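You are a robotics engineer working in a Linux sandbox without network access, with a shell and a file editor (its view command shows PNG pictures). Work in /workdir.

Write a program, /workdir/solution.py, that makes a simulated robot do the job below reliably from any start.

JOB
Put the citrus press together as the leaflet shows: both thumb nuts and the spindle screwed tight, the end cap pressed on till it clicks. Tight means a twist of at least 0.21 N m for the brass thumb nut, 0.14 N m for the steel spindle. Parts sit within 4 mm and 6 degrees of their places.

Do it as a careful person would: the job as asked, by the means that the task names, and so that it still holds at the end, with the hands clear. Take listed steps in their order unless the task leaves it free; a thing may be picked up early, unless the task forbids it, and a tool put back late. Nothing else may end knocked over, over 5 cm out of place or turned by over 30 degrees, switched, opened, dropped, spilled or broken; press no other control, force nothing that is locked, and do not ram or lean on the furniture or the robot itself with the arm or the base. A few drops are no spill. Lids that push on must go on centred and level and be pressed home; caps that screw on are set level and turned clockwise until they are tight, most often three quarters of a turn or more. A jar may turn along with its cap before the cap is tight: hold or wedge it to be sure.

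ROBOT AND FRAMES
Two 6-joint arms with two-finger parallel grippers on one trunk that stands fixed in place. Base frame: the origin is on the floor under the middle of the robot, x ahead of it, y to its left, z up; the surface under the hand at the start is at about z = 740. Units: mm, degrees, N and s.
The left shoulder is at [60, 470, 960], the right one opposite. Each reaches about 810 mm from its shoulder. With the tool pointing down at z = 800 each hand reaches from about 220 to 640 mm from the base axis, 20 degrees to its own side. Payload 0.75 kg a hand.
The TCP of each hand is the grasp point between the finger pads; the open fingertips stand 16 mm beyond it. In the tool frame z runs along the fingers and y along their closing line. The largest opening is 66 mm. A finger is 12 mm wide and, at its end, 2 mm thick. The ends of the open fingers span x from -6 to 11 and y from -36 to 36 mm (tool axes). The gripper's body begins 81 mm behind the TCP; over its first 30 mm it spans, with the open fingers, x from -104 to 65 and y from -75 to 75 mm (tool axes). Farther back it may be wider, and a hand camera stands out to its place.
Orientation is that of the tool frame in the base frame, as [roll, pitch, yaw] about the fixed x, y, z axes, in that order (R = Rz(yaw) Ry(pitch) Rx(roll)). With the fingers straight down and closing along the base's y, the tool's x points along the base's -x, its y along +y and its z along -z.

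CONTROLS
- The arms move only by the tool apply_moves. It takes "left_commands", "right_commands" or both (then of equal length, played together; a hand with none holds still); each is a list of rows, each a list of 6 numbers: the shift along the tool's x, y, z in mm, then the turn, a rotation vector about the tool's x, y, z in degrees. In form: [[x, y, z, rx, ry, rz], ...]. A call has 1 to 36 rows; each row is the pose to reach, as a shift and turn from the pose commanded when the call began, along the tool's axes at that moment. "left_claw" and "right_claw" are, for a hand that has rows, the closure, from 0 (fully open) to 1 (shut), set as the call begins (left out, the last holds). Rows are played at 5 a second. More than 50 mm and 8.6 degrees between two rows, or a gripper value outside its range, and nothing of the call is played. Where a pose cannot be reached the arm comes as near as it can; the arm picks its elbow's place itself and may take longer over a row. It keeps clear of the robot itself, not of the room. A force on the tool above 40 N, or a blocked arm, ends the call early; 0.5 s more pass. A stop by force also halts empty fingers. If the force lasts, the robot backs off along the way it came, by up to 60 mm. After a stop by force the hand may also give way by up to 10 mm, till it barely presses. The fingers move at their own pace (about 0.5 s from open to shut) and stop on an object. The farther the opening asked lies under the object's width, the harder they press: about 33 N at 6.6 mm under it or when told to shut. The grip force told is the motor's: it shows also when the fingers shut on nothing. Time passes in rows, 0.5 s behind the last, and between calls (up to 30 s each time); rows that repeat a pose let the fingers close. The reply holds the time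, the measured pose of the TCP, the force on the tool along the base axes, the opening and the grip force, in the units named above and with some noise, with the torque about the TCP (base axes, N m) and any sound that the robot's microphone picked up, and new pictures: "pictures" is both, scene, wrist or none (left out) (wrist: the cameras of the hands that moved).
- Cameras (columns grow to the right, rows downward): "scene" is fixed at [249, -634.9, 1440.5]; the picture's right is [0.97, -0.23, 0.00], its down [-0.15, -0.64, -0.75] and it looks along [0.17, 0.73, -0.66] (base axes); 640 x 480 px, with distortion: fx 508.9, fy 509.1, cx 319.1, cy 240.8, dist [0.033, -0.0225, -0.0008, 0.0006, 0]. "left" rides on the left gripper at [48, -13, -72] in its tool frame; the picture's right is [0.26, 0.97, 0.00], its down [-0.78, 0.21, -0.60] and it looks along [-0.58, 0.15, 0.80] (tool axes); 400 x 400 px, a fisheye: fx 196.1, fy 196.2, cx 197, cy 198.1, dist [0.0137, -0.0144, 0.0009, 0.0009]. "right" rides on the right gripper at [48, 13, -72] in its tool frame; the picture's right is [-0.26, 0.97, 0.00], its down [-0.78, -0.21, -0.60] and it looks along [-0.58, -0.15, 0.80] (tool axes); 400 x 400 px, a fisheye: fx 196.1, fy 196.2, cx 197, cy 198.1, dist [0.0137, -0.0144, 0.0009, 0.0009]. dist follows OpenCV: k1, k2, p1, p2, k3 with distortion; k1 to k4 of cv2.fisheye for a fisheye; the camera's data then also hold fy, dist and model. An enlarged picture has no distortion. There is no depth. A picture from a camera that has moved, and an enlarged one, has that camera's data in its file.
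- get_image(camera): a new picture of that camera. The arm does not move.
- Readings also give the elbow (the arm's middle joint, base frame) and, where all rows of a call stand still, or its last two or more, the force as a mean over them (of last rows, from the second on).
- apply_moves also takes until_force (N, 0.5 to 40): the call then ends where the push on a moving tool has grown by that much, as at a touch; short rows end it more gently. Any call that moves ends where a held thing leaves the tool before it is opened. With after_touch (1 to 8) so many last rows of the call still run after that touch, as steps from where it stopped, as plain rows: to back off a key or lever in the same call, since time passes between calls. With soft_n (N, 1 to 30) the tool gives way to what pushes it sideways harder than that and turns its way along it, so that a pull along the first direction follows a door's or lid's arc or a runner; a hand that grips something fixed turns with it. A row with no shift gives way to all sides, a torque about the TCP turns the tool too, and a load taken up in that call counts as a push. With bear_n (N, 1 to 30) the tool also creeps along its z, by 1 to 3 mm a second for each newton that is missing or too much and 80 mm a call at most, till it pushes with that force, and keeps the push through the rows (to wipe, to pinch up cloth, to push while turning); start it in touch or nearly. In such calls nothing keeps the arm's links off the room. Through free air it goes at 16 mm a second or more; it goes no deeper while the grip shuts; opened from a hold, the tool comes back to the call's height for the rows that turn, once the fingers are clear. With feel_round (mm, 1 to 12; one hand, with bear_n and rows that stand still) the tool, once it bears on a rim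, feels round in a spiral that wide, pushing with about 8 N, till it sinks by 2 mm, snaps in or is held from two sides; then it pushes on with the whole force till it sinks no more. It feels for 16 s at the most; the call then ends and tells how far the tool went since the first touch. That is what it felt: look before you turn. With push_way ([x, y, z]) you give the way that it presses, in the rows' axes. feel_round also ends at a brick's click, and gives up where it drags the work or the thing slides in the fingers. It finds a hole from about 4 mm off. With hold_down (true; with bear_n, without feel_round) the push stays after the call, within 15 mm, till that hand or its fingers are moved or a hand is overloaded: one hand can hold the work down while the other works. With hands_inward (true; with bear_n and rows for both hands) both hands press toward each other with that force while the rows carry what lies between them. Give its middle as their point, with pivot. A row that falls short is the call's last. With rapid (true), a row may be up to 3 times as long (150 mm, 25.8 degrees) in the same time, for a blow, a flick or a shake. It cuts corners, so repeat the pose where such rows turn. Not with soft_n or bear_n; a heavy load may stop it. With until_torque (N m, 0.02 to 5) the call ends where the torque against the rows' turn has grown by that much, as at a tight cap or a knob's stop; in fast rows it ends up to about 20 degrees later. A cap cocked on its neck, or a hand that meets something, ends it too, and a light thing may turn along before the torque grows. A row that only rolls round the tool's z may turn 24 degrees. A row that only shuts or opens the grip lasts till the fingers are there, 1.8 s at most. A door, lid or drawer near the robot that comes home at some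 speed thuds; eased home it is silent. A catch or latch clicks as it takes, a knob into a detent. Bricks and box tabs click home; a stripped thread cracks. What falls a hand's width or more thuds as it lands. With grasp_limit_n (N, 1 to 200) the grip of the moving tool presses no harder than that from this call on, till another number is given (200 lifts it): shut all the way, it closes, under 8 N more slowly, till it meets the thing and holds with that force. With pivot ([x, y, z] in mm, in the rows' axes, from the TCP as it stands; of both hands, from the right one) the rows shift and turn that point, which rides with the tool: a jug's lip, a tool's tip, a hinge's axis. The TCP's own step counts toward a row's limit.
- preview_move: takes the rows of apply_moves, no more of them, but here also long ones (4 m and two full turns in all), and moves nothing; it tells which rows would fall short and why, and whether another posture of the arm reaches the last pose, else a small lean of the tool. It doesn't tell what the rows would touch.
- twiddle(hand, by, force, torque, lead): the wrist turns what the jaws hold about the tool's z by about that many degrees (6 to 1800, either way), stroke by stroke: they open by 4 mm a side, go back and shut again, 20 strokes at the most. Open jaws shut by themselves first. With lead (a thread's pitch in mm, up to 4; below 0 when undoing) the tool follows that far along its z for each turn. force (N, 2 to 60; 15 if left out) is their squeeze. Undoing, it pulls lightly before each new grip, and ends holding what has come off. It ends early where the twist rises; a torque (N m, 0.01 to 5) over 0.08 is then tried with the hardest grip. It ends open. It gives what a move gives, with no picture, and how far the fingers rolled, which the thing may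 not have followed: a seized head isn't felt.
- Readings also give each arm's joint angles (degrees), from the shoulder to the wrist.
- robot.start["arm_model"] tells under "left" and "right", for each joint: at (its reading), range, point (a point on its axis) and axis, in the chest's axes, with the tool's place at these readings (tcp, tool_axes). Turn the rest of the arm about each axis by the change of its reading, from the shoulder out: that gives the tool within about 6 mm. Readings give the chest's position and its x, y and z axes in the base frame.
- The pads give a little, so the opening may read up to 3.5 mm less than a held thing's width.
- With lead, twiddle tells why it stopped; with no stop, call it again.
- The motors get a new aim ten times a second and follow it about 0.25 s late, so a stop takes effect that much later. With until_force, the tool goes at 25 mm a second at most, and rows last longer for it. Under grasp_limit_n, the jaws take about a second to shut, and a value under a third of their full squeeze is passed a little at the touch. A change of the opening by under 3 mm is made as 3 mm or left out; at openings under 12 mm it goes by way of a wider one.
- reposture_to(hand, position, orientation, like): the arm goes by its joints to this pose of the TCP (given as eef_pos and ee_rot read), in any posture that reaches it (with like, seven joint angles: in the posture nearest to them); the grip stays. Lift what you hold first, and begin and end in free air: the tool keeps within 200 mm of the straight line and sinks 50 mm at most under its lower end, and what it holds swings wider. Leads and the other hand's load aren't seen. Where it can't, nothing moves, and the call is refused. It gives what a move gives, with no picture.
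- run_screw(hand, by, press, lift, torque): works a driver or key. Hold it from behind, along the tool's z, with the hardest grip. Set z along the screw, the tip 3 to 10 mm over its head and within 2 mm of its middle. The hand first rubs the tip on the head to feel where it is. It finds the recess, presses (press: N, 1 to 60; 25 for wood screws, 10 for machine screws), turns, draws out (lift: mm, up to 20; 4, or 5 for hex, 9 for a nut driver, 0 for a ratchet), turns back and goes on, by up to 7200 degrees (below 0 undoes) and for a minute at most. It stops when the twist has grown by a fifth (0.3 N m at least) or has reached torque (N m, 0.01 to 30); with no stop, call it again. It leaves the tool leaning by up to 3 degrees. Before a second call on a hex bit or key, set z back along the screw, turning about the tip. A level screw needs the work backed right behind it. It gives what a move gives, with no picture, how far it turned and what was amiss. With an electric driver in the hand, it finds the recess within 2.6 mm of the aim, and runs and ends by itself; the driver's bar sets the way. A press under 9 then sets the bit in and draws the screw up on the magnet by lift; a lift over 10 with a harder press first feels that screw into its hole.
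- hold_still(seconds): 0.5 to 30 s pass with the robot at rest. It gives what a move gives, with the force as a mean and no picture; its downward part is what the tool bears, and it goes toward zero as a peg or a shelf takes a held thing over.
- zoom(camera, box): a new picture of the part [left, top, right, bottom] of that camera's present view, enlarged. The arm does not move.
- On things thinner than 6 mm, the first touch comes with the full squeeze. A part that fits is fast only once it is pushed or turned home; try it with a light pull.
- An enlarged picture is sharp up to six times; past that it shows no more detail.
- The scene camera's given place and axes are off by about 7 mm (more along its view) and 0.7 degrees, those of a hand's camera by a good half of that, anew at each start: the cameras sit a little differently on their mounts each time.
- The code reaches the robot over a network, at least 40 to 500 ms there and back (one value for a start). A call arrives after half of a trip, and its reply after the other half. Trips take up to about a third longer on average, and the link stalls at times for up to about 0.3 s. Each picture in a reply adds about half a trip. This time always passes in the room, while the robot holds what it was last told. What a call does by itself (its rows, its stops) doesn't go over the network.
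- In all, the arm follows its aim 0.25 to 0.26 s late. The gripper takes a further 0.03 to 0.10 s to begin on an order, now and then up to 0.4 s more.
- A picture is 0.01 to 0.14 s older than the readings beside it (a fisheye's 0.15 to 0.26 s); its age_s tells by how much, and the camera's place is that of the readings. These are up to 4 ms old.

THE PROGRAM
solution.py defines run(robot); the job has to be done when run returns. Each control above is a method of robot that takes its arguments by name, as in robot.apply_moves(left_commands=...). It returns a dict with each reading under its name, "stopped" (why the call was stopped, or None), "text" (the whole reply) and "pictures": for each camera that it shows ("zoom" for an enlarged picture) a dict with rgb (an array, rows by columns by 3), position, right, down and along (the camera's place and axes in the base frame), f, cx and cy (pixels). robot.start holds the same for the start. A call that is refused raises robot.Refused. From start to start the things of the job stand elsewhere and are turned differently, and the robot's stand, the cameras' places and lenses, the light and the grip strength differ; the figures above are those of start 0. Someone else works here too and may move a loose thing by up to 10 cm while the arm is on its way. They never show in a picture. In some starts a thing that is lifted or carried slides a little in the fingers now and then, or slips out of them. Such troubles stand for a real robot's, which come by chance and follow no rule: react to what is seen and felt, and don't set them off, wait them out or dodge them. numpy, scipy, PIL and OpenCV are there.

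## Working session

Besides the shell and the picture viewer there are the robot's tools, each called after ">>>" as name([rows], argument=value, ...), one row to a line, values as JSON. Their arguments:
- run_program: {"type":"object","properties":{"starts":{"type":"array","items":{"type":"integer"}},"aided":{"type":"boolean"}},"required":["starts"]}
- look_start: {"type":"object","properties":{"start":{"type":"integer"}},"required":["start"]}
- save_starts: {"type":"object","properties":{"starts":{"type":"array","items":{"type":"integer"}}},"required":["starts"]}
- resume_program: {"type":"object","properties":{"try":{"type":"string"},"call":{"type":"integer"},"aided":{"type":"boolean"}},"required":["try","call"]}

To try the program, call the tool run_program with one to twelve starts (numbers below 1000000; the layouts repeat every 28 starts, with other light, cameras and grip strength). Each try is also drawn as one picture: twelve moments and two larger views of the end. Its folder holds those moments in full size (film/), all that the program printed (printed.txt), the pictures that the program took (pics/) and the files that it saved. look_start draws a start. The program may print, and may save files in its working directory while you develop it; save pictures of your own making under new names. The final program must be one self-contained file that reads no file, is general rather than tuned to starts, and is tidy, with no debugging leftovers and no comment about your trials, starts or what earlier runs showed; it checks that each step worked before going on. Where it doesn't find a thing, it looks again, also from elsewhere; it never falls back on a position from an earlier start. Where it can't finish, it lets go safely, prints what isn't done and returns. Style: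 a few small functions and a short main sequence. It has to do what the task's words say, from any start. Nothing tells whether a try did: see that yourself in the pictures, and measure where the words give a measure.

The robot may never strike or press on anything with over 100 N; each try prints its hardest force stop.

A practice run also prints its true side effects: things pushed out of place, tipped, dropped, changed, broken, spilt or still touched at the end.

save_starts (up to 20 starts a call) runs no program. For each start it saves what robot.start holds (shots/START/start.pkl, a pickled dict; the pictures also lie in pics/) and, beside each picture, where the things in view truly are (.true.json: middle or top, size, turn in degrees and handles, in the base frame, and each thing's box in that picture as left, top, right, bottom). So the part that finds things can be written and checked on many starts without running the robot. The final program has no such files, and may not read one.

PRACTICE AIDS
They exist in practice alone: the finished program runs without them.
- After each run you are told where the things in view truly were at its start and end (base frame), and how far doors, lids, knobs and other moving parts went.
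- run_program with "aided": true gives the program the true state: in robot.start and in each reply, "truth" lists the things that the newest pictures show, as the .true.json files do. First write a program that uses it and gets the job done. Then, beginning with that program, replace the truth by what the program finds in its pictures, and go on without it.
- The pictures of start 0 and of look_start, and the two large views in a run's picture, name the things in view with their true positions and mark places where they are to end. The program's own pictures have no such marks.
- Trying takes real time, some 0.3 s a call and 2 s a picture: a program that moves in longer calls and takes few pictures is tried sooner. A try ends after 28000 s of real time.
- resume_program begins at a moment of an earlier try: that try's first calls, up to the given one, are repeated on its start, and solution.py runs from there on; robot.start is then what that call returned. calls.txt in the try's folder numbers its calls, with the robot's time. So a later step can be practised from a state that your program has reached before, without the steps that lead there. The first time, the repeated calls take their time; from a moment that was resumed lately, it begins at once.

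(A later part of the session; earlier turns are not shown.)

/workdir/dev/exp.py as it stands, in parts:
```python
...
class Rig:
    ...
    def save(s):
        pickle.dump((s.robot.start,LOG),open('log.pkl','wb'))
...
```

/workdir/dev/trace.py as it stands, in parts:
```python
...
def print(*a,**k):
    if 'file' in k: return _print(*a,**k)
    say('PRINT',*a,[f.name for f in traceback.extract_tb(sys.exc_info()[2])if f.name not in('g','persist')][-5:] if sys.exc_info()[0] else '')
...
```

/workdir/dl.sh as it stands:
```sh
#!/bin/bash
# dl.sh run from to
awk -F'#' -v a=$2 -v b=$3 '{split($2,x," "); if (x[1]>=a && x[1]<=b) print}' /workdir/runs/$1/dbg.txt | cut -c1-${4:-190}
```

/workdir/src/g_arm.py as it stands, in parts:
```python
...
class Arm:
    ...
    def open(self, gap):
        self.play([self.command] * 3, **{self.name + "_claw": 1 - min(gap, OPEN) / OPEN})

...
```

```bash
cd /workdir && tail -n 22 runs/032_start9/dbg.txt | cut -c1-200; grep -E "PICK|MISSING" runs/032_start19/dbg.txt | cut -c1-420 | head -8; ./dl.sh 032_start19 212 224;  ./dl.sh 032_start19 1040 1057 | grep -v look
```

```text
  File "solution.py", line 2211, in g
    r=f(*a,**k)
  File "solution.py", line 2083, in persist
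    look_round(world)
    ~~~~~~~~~~^^^^^^^
  File "solution.py", line 2211, in g
    r=f(*a,**k)
  File "solution.py", line 1390, in look_round
    views = [view for arm in world.arms for view in overview(arm)]
                                                    ~~~~~~~~^^^^^
  File "solution.py", line 1350, in overview
    sees_base(arm, 4)
    ~~~~~~~~~^^^^^^^^
  File "solution.py", line 1319, in sees_base
    return arm.world.refine(arm.zoom(arm.world.base.middle + 140 * BALL), arm.world.base, 0.64, tries)
           ~~~~~~~~~~~~~~~~^^^^^^^^^^^^^^^^^^^^^^^^^^^^^^^^^^^^^^^^^^^^^^^^^^^^^^^^^^^^^^^^^^^^^^^^^^^
  File "solution.py", line 2156, in refine
    say('  cal',view.camera.arm.name[0],view.n,note)
                ^^^^^^^^^^^
AttributeError: 'NoneType' object has no attribute 'camera'

1675.7 #1095 real 1595 s cpu 239 s 262 MB
  99.7 #101 base(548,-36,0) sleev(291,-380,0) brack(513,199,-0) bridg(307,99,-0) cap(397,-12,-0) reame(284,-327,0) rack(507,-289,-0) sleev(746,-259,0) dish(492,363,0) sieve(329,-229,0) handw(373,-123,-0) nut(426,98,0) nut(631,242,-0) plate(346,309,0) beake(636,122,0) sprin(290,-39,0) sprin(362,-299,0) cone(640,-226,5,T42) spind(357,-368,13,T90) MISSING []
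  99.7 #101 PICK end cap right [397. -12.] -> [ 285. -120.  740.] tilt 0 cost 3.2
 181.5 #176 base(548,-36,0) sleev(291,-380,0) brack(513,199,-0) bridg(307,99,0) reame(284,-327,0) rack(507,-289,-0) sleev(746,-259,0) dish(491,363,-0) sieve(329,-229,0) handw(373,-122,-0) nut(425,98,0) nut(631,242,0) plate(346,309,0) beake(636,122,0) sprin(290,-39,-0) sprin(362,-299,-0) cone(641,-226,5,T42) spind(357,-368,13,T90) cap(473,46,-0) MISSING []
 181.5 #176 PICK end cap left [473.  46.] -> [360. 180. 740.] tilt 37 cost 3.3
 249.7 #201 PICK thumb nut left [425.  98.] -> [600. 375. 740.] tilt 0 cost 2.3
 343.2 #291 base(548,-36,0) sleev(291,-380,0) brack(513,199,0) bridg(307,99,-0) reame(283,-327,0) rack(507,-289,-0) sleev(746,-259,0) dish(491,363,0) sieve(329,-228,0) handw(373,-122,-0) nut(631,241,-0) plate(346,309,0) beake(636,122,-0) sprin(290,-39,-0) sprin(362,-299,-0) cone(641,-226,5,T42) spind(357,-368,13,T90) cap(362,180,-0) MISSING ['thumb nut']
 416.8 #319 PICK bridge left [307.  99.] -> [450. 240. 740.] tilt 0 cost 2.6
 454.4 #344 PICK end cap left [362. 180.] -> [585. 330. 740.] tilt 0 cost 2.7
 287.2 #212     go l by [-1.1  1.4 73.1] err [ 0.8 -0.1 -1.2] 0.30 F [ 2.  0. -4.] 
 287.2 #213   look l r31 nut 0.87 n226 s0.4
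 287.2 #213   held gap 28.5 in hand [-0.62 -0.08 -0.79 -0.04  0.64 -0.  ]
 290.5 #215   look l r31 nut 0.86 n214 s0.8
 292.4 #216     go l by [  0.8  -3.2 -76.6] err [ 0.9 -0.5  2.4] 0.44 F [-3.  1.  0.] 
 292.4 #217   look l r31 nut 0.92 n212 s1.6
 293.8 #218     go l by [-0.6  0.4 -8. ] err [-0.6  0.5 -0.6] 0.41 F [-7. -0.  1.] 
 295.3 #219     go l by [ 0.6 -0.5 -8.4] err [ 1.2 -0.3  1.4] 0.31 F [-2.  0.  1.] T
 296.7 #220 HEARD thud, thud
 298.6 #221     go l by [ 0.  0. 25.] err [-0.1 -0.   2.4] 0.16 F [ 1.  0. -2.] 
 300.2 #222     go l by [-2.   3.6 63.4] err [ 0.1 -0.8  1.5] 0.25 F [ 1. -1. -3.] 
 300.2 #223   look l r31 X nut 0.20 n233 s1.7
 300.2 #224   look l r45 X nut 0.21 n160 s1.2
 300.2 #224 PRINT Trouble: the thumb nut is not where it was ['bring_base_near', 'set_down', 'put_down', 'confirm']
1406.5 #1040 apply_moves STOPPED stopped in row 6 (left hand): the force on the tool changed by as much as was asked; the commanded pose now lies on the row's line, as far along as the tool 
1406.5 #1040 PRINT Trouble: stopped in row 6 (left hand): the force on the tool changed by as much as was asked; the commanded pose now lies on the row's line, as far along as the tool got [
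1407.9 #1041     go l by [ 0.  0. 15.] err [ 0.1  0.5 -1.6] 0.63 F [ 1. -0. -2.] 
1409.7 #1042     go l by [-0.9  1.6 84.1] err [1.2 0.9 1. ] 0.35 F [ 1. -1. -2.] 
1414.4 #1044     follow l 17 to [-12.  26.  89.  -0.  65. -12.] dq [-0.4 -0.   0.3 -0.2 -0.1 -0.3]
1417.1 #1047     go l by [  1.5   3.1 -77.9] err [-0.8  0.  -0.4] 0.08 F [1. 0. 1.] 
1418.4 #1049     go l by [ 1.1 -0.2 -5.7] err [-2.8  0.1 -2.1] 0.33 F [-3.  1. -0.] 
1419.4 #1050     go l by [ 2.8 -0.1  2.1] err [-1.7 -0.1 -1.4] 0.23 F [-4.  1.  0.] 
1420.4 #1051     go l by [1.7 0.1 1.4] err [-0.8 -0.  -0.5] 0.33 F [-3.  1.  1.] 
1421.9 #1052     go l by [ 0.8  0.  -8.5] err [ 0.3  0.  -0.5] 0.25 F [-0.  0.  1.] T
1425.2 #1054     go l by [ 0.  0. 25.] err [-0.9  1.2 -1.3] 0.23 F [ 0.  0. -2.] 
1426.8 #1055 HEARD thud
1426.8 #1055     go l by [-1.2 -4.9 70.6] err [ 0.6  1.3 -1.6] 0.30 F [-0.  0. -3.] 
1426.8 #1057 PRINT Trouble: the spring is not where it was ['get_clear', 'put_down', 'confirm']
```

```bash
cd /workdir && python3 -c "
from PIL import Image
im=Image.open('runs/032_start19/film.png');print(im.size);im.thumbnail((1600,1600));im.convert('RGB').save('v/a.jpg')"; ls runs/032_start19/film
```

```text
(1280, 1000)
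00_0s.png
01_37s.png
02_63s.png
03_133s.png
04_214s.png
05_326s.png
06_446s.png
07_620s.png
08_867s.png
09_1133s.png
10_1255s.png
11_1445s.png
```

View /workdir/v/a.jpg

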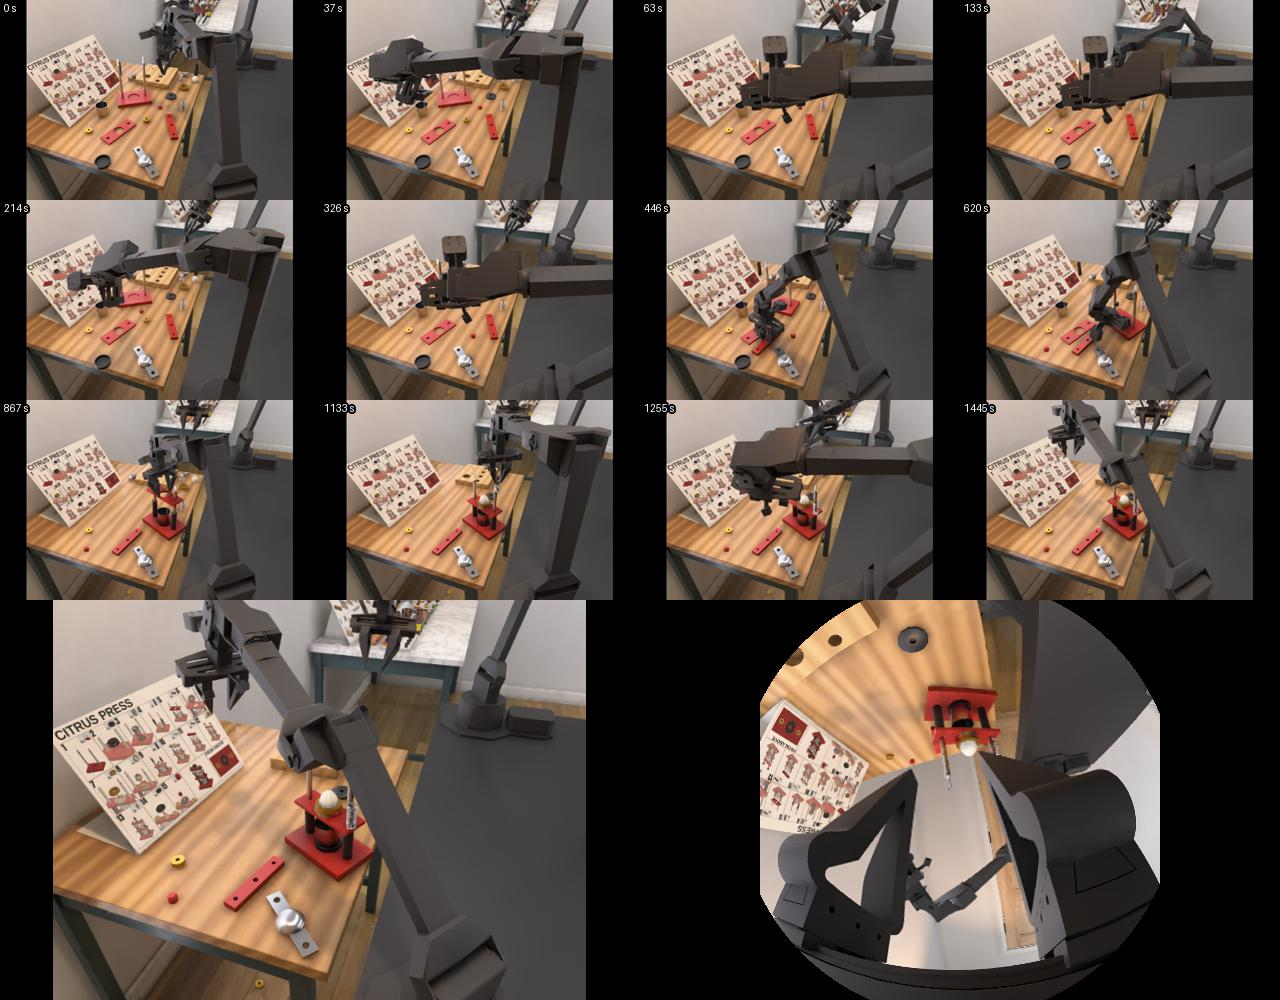

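```bash
cd /workdir; ls; ls src dev; wc -l src/*; cat mk.sh; ls runs | tail -20
```

```text
dev
dl.sh
mk.sh
mont.py
pics
runs
shots
sm.py
solution.py
src
start0
tab.py
v
dev:
calib.py
cases.py
cs.py
dbg.py
e1.py
e2.py
e3.py
e4.py
e5.py
e6.py
ed.py
exp.py
j1.py
kin.py
lib.py
models.py
pfit.py
plot.py
r1.py
r2.py
r3.py
r4.py
r5.py
replay.py
s1.py
s2.py
s3.py
s4.py
s5.py
s6.py
show.py
t1.py
t2.py
t3.py
t4.py
t5.py
t6.py
t7.py
trace.py
u1.py
u10.py
u2.py
u3.py
u4.py
u5.py
u6.py
u7.py
u8.py
u9.py
vis.py
w1.py
w2.py
w3.py
w4.py
x1.py
x2.py
x3.py
x4.py
x5.py
x6.py
x7.py

src:
a_geometry.py
b_shapes.py
c_parts.py
d_robot.py
e_belief.py
f_pictures.py
g_arm.py
h_search.py
i_world.py
j_ways.py
k_survey.py
l_grasps.py
m_skills.py
n_tow.py
o_fitting.py
p_screwing.py
q_main.py
  119 src/a_geometry.py
  136 src/b_shapes.py
   93 src/c_parts.py
  102 src/d_robot.py
  132 src/e_belief.py
  234 src/f_pictures.py
  153 src/g_arm.py
  140 src/h_search.py
   70 src/i_world.py
   81 src/j_ways.py
  137 src/k_survey.py
  142 src/l_grasps.py
  133 src/m_skills.py
  144 src/n_tow.py
  114 src/o_fitting.py
   99 src/p_screwing.py
   75 src/q_main.py
 2104 total
#!/bin/bash
# mk.sh [dev files]: builds solution.py
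cd /workdir
if [ $# = 0 ]; then cat src/[a-z]_*.py > solution.py; else cat src/[a-z]_*.py dev/show.py dev/dbg.py "$@" > solution.py; fi
python3 -c "exec(open('solution.py').read())" && wc -l solution.py
025_start1
026_start1
027_start1
028_start1
029_start1
030_start5
031_start0
031_start19
031_start2
031_start3
031_start5
031_start8
032_start11
032_start12
032_start17
032_start19
032_start6
032_start7
032_start8
032_start9
```

```bash
cd /workdir; cat src/a_geometry.py src/b_shapes.py src/c_parts.py src/d_robot.py
```

```text
"""Put the citrus press together.

Every part has a shape model whose edges are fitted to the pictures. One Kalman filter
holds the parts' poses together with the errors of the joints and cameras, so each look
also calibrates the robot. Grasps and ways are checked against the same models.
Units are mm and degrees; a pose is a 4 x 4 matrix; a twist is a shift and a rotation
vector along a pose's own axes.
"""
import contextlib
import copy
import functools
import itertools
import operator
from collections import namedtuple

import cv2
import numpy as np
from scipy.ndimage import maximum_filter
from scipy.spatial import ConvexHull
from scipy.spatial.transform import Rotation

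TABLE = 740.0
UP = np.array([0.0, 0.0, 1.0])


class Trouble(Exception):
    """A step did not work."""


# ---------------------------------------------------------------- geometry

norm, first = np.linalg.norm, operator.itemgetter(0)


def unit(v):
    return v / np.maximum(norm(v, axis=-1, keepdims=True), 1e-9)


def pose(shift=(0, 0, 0), turn=(0, 0, 0)):
    T = np.eye(4)
    T[:3, :3] = cv2.Rodrigues(np.radians(np.asarray(turn, float)))[0]
    T[:3, 3] = shift
    return T


def about(axis, angle):
    """A turn about the x, y or z axis."""
    i, j = {"x": (1, 2), "y": (2, 0), "z": (0, 1)}[axis]
    T = np.eye(4)
    T[i, i] = T[j, j] = np.cos(np.radians(angle))
    T[j, i] = np.sin(np.radians(angle))
    T[i, j] = -T[j, i]
    return T


def shift(x=0, y=0, z=0):
    T = np.eye(4)
    T[:3, 3] = x, y, z
    return T


def inv(T):
    out = np.eye(4)
    out[:3, :3] = T[:3, :3].T
    out[:3, 3] = -T[:3, 3] @ T[:3, :3]
    return out


def carry(T, points):
    return np.asarray(points) @ T[:3, :3].T + T[:3, 3]


def twist(A, B):
    """The twist that takes pose A to pose B."""
    D = inv(A) @ B
    return np.r_[D[:3, 3], np.degrees(Rotation.from_matrix(D[:3, :3]).as_rotvec())]


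def moved(T, by):
    return T @ pose(by[:3], by[3:])


def transfer(T):
    """Maps a frame's twist to that of a frame fixed to it at T."""
    R = T[:3, :3].T
    return np.block([[R, np.radians(R @ np.cross(np.eye(3), T[:3, 3]).T)], [np.zeros((3, 3)), R]])


def angle(a, b):
    return np.degrees(np.arccos(np.clip(unit(a) @ unit(b), -1, 1)))


def heading(v):
    return np.degrees(np.arctan2(v[1], v[0]))


def leaning(place, yaw=0, tilt=0, spin=0):
    """A tool pose whose fingers lean from straight down toward the heading yaw."""
    return shift(*place) @ about("z", yaw) @ about("y", 180 - tilt) @ about("z", spin)


def pointing(place, target, spin=0):
    way = np.subtract(target, place)
    return leaning(place, heading(way), angle(way, -UP), spin)


def spread(mm, degrees):
    """Covariance of a twist; each argument is one number or three."""
    return np.diag(np.r_[np.broadcast_to(mm, 3), np.broadcast_to(degrees, 3)] ** 2.0)


def grid(*axes):
    return np.stack(np.meshgrid(*axes, indexing="ij"), -1).reshape(-1, len(axes))


def ramp(x, zero, one):
    return np.clip((x - zero) / (one - zero), 0, 1)


# ---------------------------------------------------------------- shapes
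# Edges are rows of a point and its tangent; a skin is points all over the surface.

RAY_STEPS = np.r_[np.arange(0.8, 8, 0.8), np.arange(8, 60, 2.0), np.arange(60, 260, 4.0)]


def segment(a, b, step):
    way = np.subtract(b, a)
    count = int(norm(way) / step + 0.5)
    share = (np.arange(count)[:, None] + 0.5) / max(count, 1)
    return np.c_[a + share * way, np.tile(unit(way), (count, 1))]


def circle(x, radius, z, step, y=0):
    count = max(12, int(2 * np.pi * radius / step))
    a = (np.arange(count) + 0.5) * 2 * np.pi / count
    c, s = np.cos(a), np.sin(a)
    return np.c_[x + radius * c, y + radius * s, np.full(count, z), -s, c, np.zeros(count)]


class Solid:
    def hides(self, points, eye):
        way = eye - points
        far = norm(way, axis=1, keepdims=True)
        steps = np.minimum(RAY_STEPS, far)[..., None]
        return self.holds(points[:, None] + steps * (way / far)[:, None]).any(1)


class Lathe(Solid):
    """A turned solid: a closed (radius, height) outline about an upright axis at x."""

    def __init__(self, outline, x=0):
        self.x, self.outline = x, np.array(outline, float)
        self.sides = np.roll(self.outline, -1, 0) - self.outline
        self.normals = unit(self.sides[:, ::-1] * [1, -1])
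        self.sharp = (self.normals * np.roll(self.normals, 1, 0)).sum(1) < 0.82
        self.bottom = self.outline[:, 1].min() - 1
        cells = (self.outline - [0, self.bottom]) * 4
        section = np.zeros(cells.max(0)[::-1].astype(int) + 5, np.uint8)
        cv2.fillPoly(section, [np.int32(np.round(cells * 16))], 1, shift=4)
        self.section = cv2.erode(section, np.ones((3, 3))) > 0

    def holds(self, points):
        rows, columns = self.section.shape
        r = np.hypot(points[..., 0] - self.x, points[..., 1]) * 4 + 0.5
        z = (points[..., 2] - self.bottom) * 4 + 0.5
        return self.section[np.clip(z, 0, rows - 1).astype(int), np.minimum(r, columns - 1).astype(int)]

    def skin(self, step):
        spots = [corner + share * side for corner, side in zip(self.outline, self.sides)
                 for share in np.arange(0, 0.99, 1 / np.ceil(norm(side) / step))]
        return np.vstack([circle(self.x, r, z, step)[:, :3] for r, z in spots])

    def edges(self, eye, step):
        eye = eye - [self.x, 0, 0]
        far, rows = np.hypot(*eye[:2]), []
        for k, ((r, z), (dr, dz), (nr, nz)) in enumerate(zip(self.outline, self.sides, self.normals)):
            if r > 0:
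                ring = circle(self.x, r, z, step)
                outward = ring[:, 4] * eye[0] - ring[:, 3] * eye[1] - r
                one, other = (n[0] * outward + n[1] * (eye[2] - z) > 0 for n in self.normals[[k - 1, k]])
                rows.append(ring[one | other if self.sharp[k] else one ^ other])
            grazing = nr * r - nz * (eye[2] - z)
            if abs(grazing) < nr * far:
                for a in np.radians(heading(eye)) + np.array([-1, 1]) * np.arccos(grazing / (nr * far)):
                    c, s = np.cos(a), np.sin(a)
                    start = np.array([self.x + r * c, r * s, z])
                    rows.append(segment(start, start + [dr * c, dr * s, dz], step))
        return np.vstack(rows)


def tube(inner, outer, length):
    return Lathe([(inner, 0), (outer, 0), (outer, length), (inner, length)])


class Slab(Solid):
    """A block lying on z = 0, with holes (x, y, radius, height of the floor)."""

    def __init__(self, length, width, height, holes):
        self.size, self.holes = np.array([length / 2, width / 2, height]), holes

    def holds(self, points):
        x, y, z = np.moveaxis(points, -1, 0)
        inside = (abs(x) < self.size[0] - 0.2) & (abs(y) < self.size[1] - 0.2)
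        inside &= (z > 0.2) & (z < self.size[2] - 0.2)
        for hx, hy, radius, floor in self.holes:
            inside &= (np.hypot(x - hx, y - hy) > radius + 0.2) | (z < floor - 0.2)
        return inside

    def skin(self, step):
        low = self.size * [-1, -1, 0]
        points = grid(*[np.linspace(a, b, int((b - a) / step) + 2) for a, b in zip(low, self.size)])
        points = points[((points == low) | (points == self.size)).any(1)]
        return points[self.holds(np.clip(points, low + 1, self.size - 1))]

    def edges(self, eye, step):
        corners = grid([-1, 1], [-1, 1], [0, 1]) * self.size
        rows = [segment(a, b, step) for a, b in itertools.combinations(corners, 2) if (a != b).sum() == 1]
        rows += [circle(x, r, z, step / 1.5, y) for x, y, r, floor in self.holes for z in (floor, self.size[2])]
        return np.vstack(rows)


class Hull:
    """A convex solid round the given corners."""

    def __init__(self, corners):
        self.corners = np.array(corners, float)
        self.planes = np.unique(ConvexHull(self.corners).equations.round(5), axis=0)
        self.middle = (self.corners.min(0) + self.corners.max(0)) / 2
        self.radius = norm(self.corners - self.middle, axis=1).max()

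    def skin(self):
        return np.vstack([np.linspace(a, b, int(norm(a - b) / 20) + 2)
                          for a, b in itertools.combinations(self.corners, 2)])

    def heights(self, points):
        """How far the points lie over each face."""
        return self.planes[:, :-1] @ np.atleast_2d(points).T + self.planes[:, -1:]

    def beyond(self, points):
        """How far, at least, each point lies outside."""
        return self.heights(points).max(0)

    def hides(self, points, eye):
        near, far = self.heights(points), self.heights(eye)
        crossing = near / np.where(abs(near - far) < 1e-9, 1e-9, near - far)
        enters = np.where(near > 0, np.where(far > 0, 2, crossing), 0).max(0)
        leaves = np.where((far > 0) & (near <= 0), crossing, 1).min(0)
        return (enters < leaves) & (far.max() > 3)


def box(xs, ys, zs):
    return Hull(grid(xs, ys, zs))


# ---------------------------------------------------------------- the parts

COLUMN = 58.0  # from the base's middle to each column
TIP = 235.0  # height of the columns
RACK_HOLES = [(-30, y, 11.8, 5) for y in (-81, -27, 27, 81)] + [(50, 50, 22.8, 5), (50, -50, 6.3, 5)]


class Kind:
    """Shape and colour of a part. Its origin is the middle of its underside as assembled."""

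    def __init__(self, name, colour, solids, count=1, symmetry=0, reversible=False, crispness=1.0, roughness=0.25):
        self.name, self.colour, self.solids, self.count = name, colour, solids, count
        self.symmetry = symmetry  # the turn after which it looks the same; 0 for a round part
        self.reversible = reversible  # whether it is the same upside down
        self.crispness = crispness  # how much of the modelled edges shows in pictures
        self.roughness = roughness  # how far its outline strays from the model
        self.skin = np.vstack([solid.skin(5) for solid in solids])
        self.outlines = [skin[ConvexHull(skin).vertices] for skin in (solid.skin(8) for solid in solids)]
        low, high = self.skin.min(0), self.skin.max(0)
        self.bounds = box(*np.c_[low, high])
        self.height, self.radius = high[2], norm(self.skin[:, :2], axis=1).max()

    def rests(self):
        """The poses in which it may lie on z = 0, its middle over the origin; the upright one first."""
        if self.symmetry:
            return [np.eye(4)]
        outline = np.vstack([self.solids[0].outline * [sign, 1] for sign in (1, -1)])
        hull, centre, rests = ConvexHull(outline), [0, self.skin[:, 2].mean()], [np.eye(4)]
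        for (a, b), (nr, nz, offset) in zip(outline[hull.simplices], hull.equations):
            steady = norm(a - b) > -0.45 * (centre[1] * nz + offset) and 0 < (centre - a) @ (b - a) < (b - a) @ (b - a)
            if steady and nr > -1e-6 and -0.99 < nz < 1.01 - 0.1 * self.reversible:
                T = shift(z=-offset) @ about("y", 90 + heading((nr, nz)))
                rests.append(shift(-carry(T, self.bounds.middle)[0]) @ T)
        return sorted(rests, key=lambda T: -T[2, 2])

    def at_rest(self, T):
        """The pose of rest on the table that is nearly T; None if there is none."""
        middle = carry(T, self.bounds.middle)
        for rest in self.rests:
            off, height = angle(T[:3, 2], UP) - angle(rest[:3, 2], UP), TABLE + carry(rest, self.bounds.middle)[2]
            if abs(off) < 5 and abs(middle[2] - height) < 2:
                return pose((*middle[:2], height), off * unit(np.cross(T[:3, 2], UP))) @ shift(*-middle) @ T
        return None

    def holds(self, points):
        return np.any([solid.holds(points) for solid in self.solids], 0)

    def hides(self, points, eye):
        hidden = self.bounds.hides(points, eye)
        hidden[hidden] = np.any([solid.hides(points[hidden], eye) for solid in self.solids], 0)
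        return hidden

    def edges(self, eye, step):
        rows = np.vstack([solid.edges(eye, step) for solid in self.solids])
        return rows[~np.any([solid.hides(rows[:, :3], eye) for solid in self.solids], 0)]


def bar(width, height, hole, middle_hole=None):
    holes = [(-COLUMN, 0, hole, 0), (COLUMN, 0, hole, 0)]
    return Slab(152, width, height, holes + ([(0, 0, middle_hole, 0)] if middle_hole else []))


def column(x):
    return Lathe([(0, 20), (6, 20), (6, 206.5), (4, 206.5), (4, 234), (3, TIP), (0, TIP)], x)


BASE = Kind("base", "red", [Slab(170, 110, 20, [(0, 0, 29.8, 15)]), column(-COLUMN), column(COLUMN)], symmetry=180)
RACK = Kind("rack", "pine", [Slab(200, 210, 35, RACK_HOLES)], symmetry=360)
DISH = Kind("drip dish", "black", [Lathe([(0, 0), (29, 0), (29, 14), (25.4, 14), (25.4, 3), (0, 3)])])
BEAKER = Kind("beaker", "steel", [Lathe([(0, 0), (22.5, 0), (28, 60), (26.6, 60), (21.2, 2), (0, 2)])])
SLEEVE = Kind("sleeve", "black", [tube(6.6, 11, 85)], count=2, reversible=True)
BRACKET = Kind("bracket", "red", [bar(58, 8, 6.8, 22.2)], symmetry=180)
CONE = Kind("juice cone", "steel", [
    Lathe([(4, 0), (7, 0), (20, 19.5), (29, 19.5), (29, 29), (19.3, 29), (18.3, 28), (18.3, 21)])])
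SIEVE = Kind("pip sieve", "brass", [
    Lathe([(0, 0), (17, 0), (17, 7), (27, 7), (27, 16), (15.6, 16), (15.6, 9), (0, 9)])])
REAMER = Kind("reamer", "white", [Lathe([
    (0, 0), (13.8, 0), (13.8, 7.4), (18.8, 7.4), (18.8, 11), (18, 19), (13.9, 26), (9.9, 31.7), (3.5, 35.3), (0, 35.3)])],
    roughness=0.5)
SPRING = Kind("spring", "steel", [tube(8, 9.8, 55)], count=2, reversible=True, crispness=0.7)
PLATE = Kind("press plate", "steel", [
    bar(30, 8, 6.8), Lathe([(0, 0), (28, 0), (28, 4), (27, 10), (20, 16.5), (11, 21), (0, 22)])], symmetry=180, crispness=0.75)
BRIDGE = Kind("bridge", "red", [bar(30, 14, 4.5, 5.5)], symmetry=180)
NUT = Kind("thumb nut", "brass", [Lathe([(4.2, 0), (7.7, 0), (7.7, 5.5), (14.7, 5.5), (14.7, 15), (4.2, 15)])], count=2, roughness=0.35)
SPINDLE = Kind("spindle", "steel", [
    Lathe([(0, 0), (4.8, 0), (4.8, 27.5), (13, 27.5), (13, 42.5), (12, 43.5), (5, 43.5), (5, 65), (3, 67), (0, 67)])],
    crispness=0.65)
WHEEL = Kind("handwheel", "black", [tube(5.5, 27.4, 11.5)], reversible=True, roughness=0.55)
CAP = Kind("end cap", "red", [Lathe([(5, 0), (10, 0), (10, 13), (7, 17), (0, 17), (0, 12), (5, 12)])])
LOOSE = [RACK, BRACKET, BRIDGE, PLATE, WHEEL, DISH, SIEVE, BEAKER, CONE, REAMER, SLEEVE, NUT, CAP, SPRING, SPINDLE]


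# ---------------------------------------------------------------- the robot's build
# Joints: waist, shoulder, elbow, forearm roll, wrist, hand roll.

SIDES = {"left": 1, "right": -1}
UPPER_ARM, ELBOW_BEND, FOREARM, HAND = 305.85, 11.23, 300.0, 199.7
JOINT_RANGE = np.array([[-175, -104, 2, -175, -105, -175], [175, 70, 178, 175, 126, 175]])
JOINT_AXES = [2, 1, 1, 2, 1, 2]
OPEN = 66.0
FINGERTIP = 16.0
PAD = shift(2, 0, 11)  # where the fingers hold a small thing
ARM_HULLS = {1: box((-35, 35), (-30, 30), (0, 320)), 2: box((-28, 28), (-38, 38), (-30, 300)),
             4: box((-25, 25), (-30, 30), (-20, 70))}
PLATFORM = box((-250, 180), (-620, 620), (780, 835))


def shoulder(side):
    return np.array([60.0, 470.0 * side, 960.0])


def links(side, q):
    """The frames of the six joints and of the tool."""
    frames = [shift(*shoulder(side)) @ about("z", q[0])]
    for length, axis, turn in ((0, "y", q[1] + ELBOW_BEND), (UPPER_ARM, "y", q[2] - ELBOW_BEND),
                               (FOREARM, "z", q[3]), (0, "y", q[4]), (0, "z", q[5]), (HAND, "z", 0)):
        frames.append(frames[-1] @ shift(z=length) @ about(axis, turn))
    return frames


def tool_at(side, q):
    return links(side, q)[-1]


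def jacobian(side, q):
    """The tool's twist for a degree of each joint."""
    *frames, tool = links(side, q)
    return np.array([transfer(inv(F) @ tool)[:, 3 + axis] for F, axis in zip(frames, JOINT_AXES)]).T


def postures(side, T):
    """Both sets of joint angles, elbow up, that put the tool at T, or as near as the arm is long."""
    wrist = T[:3, 3] - HAND * T[:3, 2] - shoulder(side)
    bend = np.arccos(np.clip((wrist @ wrist - UPPER_ARM ** 2 - FOREARM ** 2) / (2 * UPPER_ARM * FOREARM), -1, 1))
    raised = angle(wrist, UP) - np.degrees(np.arctan2(FOREARM * np.sin(bend), UPPER_ARM + FOREARM * np.cos(bend)))
    R = inv(about("z", heading(wrist)) @ about("y", raised + np.degrees(bend))) @ T
    q = np.array([heading(wrist), raised - ELBOW_BEND, np.degrees(bend) + ELBOW_BEND,
                  heading(R[:2, 2]), angle(R[:3, 2], UP), heading([-R[2, 0], R[2, 1]])])
    flipped = np.r_[q[:3], q[3] % 360 - 180, -q[4], q[5] % 360 - 180]
    return [q, flipped]


def weight_on_joints(q):
    """Roughly the torque of the arm's own weight on the shoulder and the elbow, in N m."""
    elbow, wrist, tool = (links(1, np.r_[0, q[1:]])[k][0, 3] - 60 for k in (2, 3, 6))
    beyond = 1.1 * wrist + 0.35 * tool
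    return 9.81e-3 * np.array([0, beyond + 0.82 * elbow, beyond - 1.45 * elbow, 0, 0, 0])


def ease(q):
    """How far the joints are from their stops, from a stretched elbow and from a straight wrist."""
    return min(*(q - JOINT_RANGE[0]), *(JOINT_RANGE[1] - q), q[2] - ELBOW_BEND - 10, abs(q[4]))


def straight(side, q, T, step=15):
    """Joint angles along the straight way from q to the tool pose T; None if the arm cannot go it."""
    start, path = tool_at(side, q), [q]
    way = twist(start, T)
    count = int(max(norm(way[:3]) / step, norm(way[3:]) / 4)) + 1
    for k in range(count):
        path.append(min(postures(side, moved(start, way * (k + 1) / count)), key=lambda q: norm(q - path[-1])))
    smooth = abs(np.diff(path, axis=0)).max() < 15 + step / 2
    return path[1:] if smooth and min(map(ease, path[1:])) > -6 else None


def sweep(side, route, pace=1.0):
    """Joint angles, a row apart, along straight legs between sets of joint angles."""
    path = []
    for start, end in itertools.pairwise(route):
        speeds = np.array([jacobian(side, q) @ (end - start) for q in np.linspace(start, end, 5)])
        rows = max(norm(speeds[:, :3], axis=1).max() / 32, norm(speeds[:, 3:], axis=1).max() / 6, abs(end - start).max() / 9)
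        path += list(np.linspace(start, end, int(rows / pace) + 2)[1:])
    return path


def finger(sign, gap):
    sections = (((-3, 11), (0, 2), FINGERTIP), ((-24, 32), (3, 22), -48), ((-16, 20), (3, 24), -82))
    return Hull([(x, sign * (gap / 2 + y), z) for xs, ys, z in sections for x in xs for y in ys])


@functools.cache
def gripper(side, gap):
    """The hand as convex pieces in the tool's frame: two fingers, rail, motor, lever and camera."""
    lever = [(x, y, z) for x, z in ((-104, -96), (-111, -128), (-62, -118), (-30, -125), (-30, -150)) for y in (-25, 25)]
    return [finger(1, gap), finger(-1, gap), box((-16, 20), (-75, 75), (-104, -81)),
            box((-32, 30), (-28, 28), (-165, -95)), Hull(lever), box((20, 68), (-side * 27, -side), (-92, -68))]


def arm_pieces(side, q, gap):
    """The whole arm as (pose, hull) pairs, the hand's first."""
    frames = links(side, q)
    return [(frames[6], hull) for hull in gripper(side, round(gap))] + [(frames[k], ARM_HULLS[k]) for k in ARM_HULLS]
```

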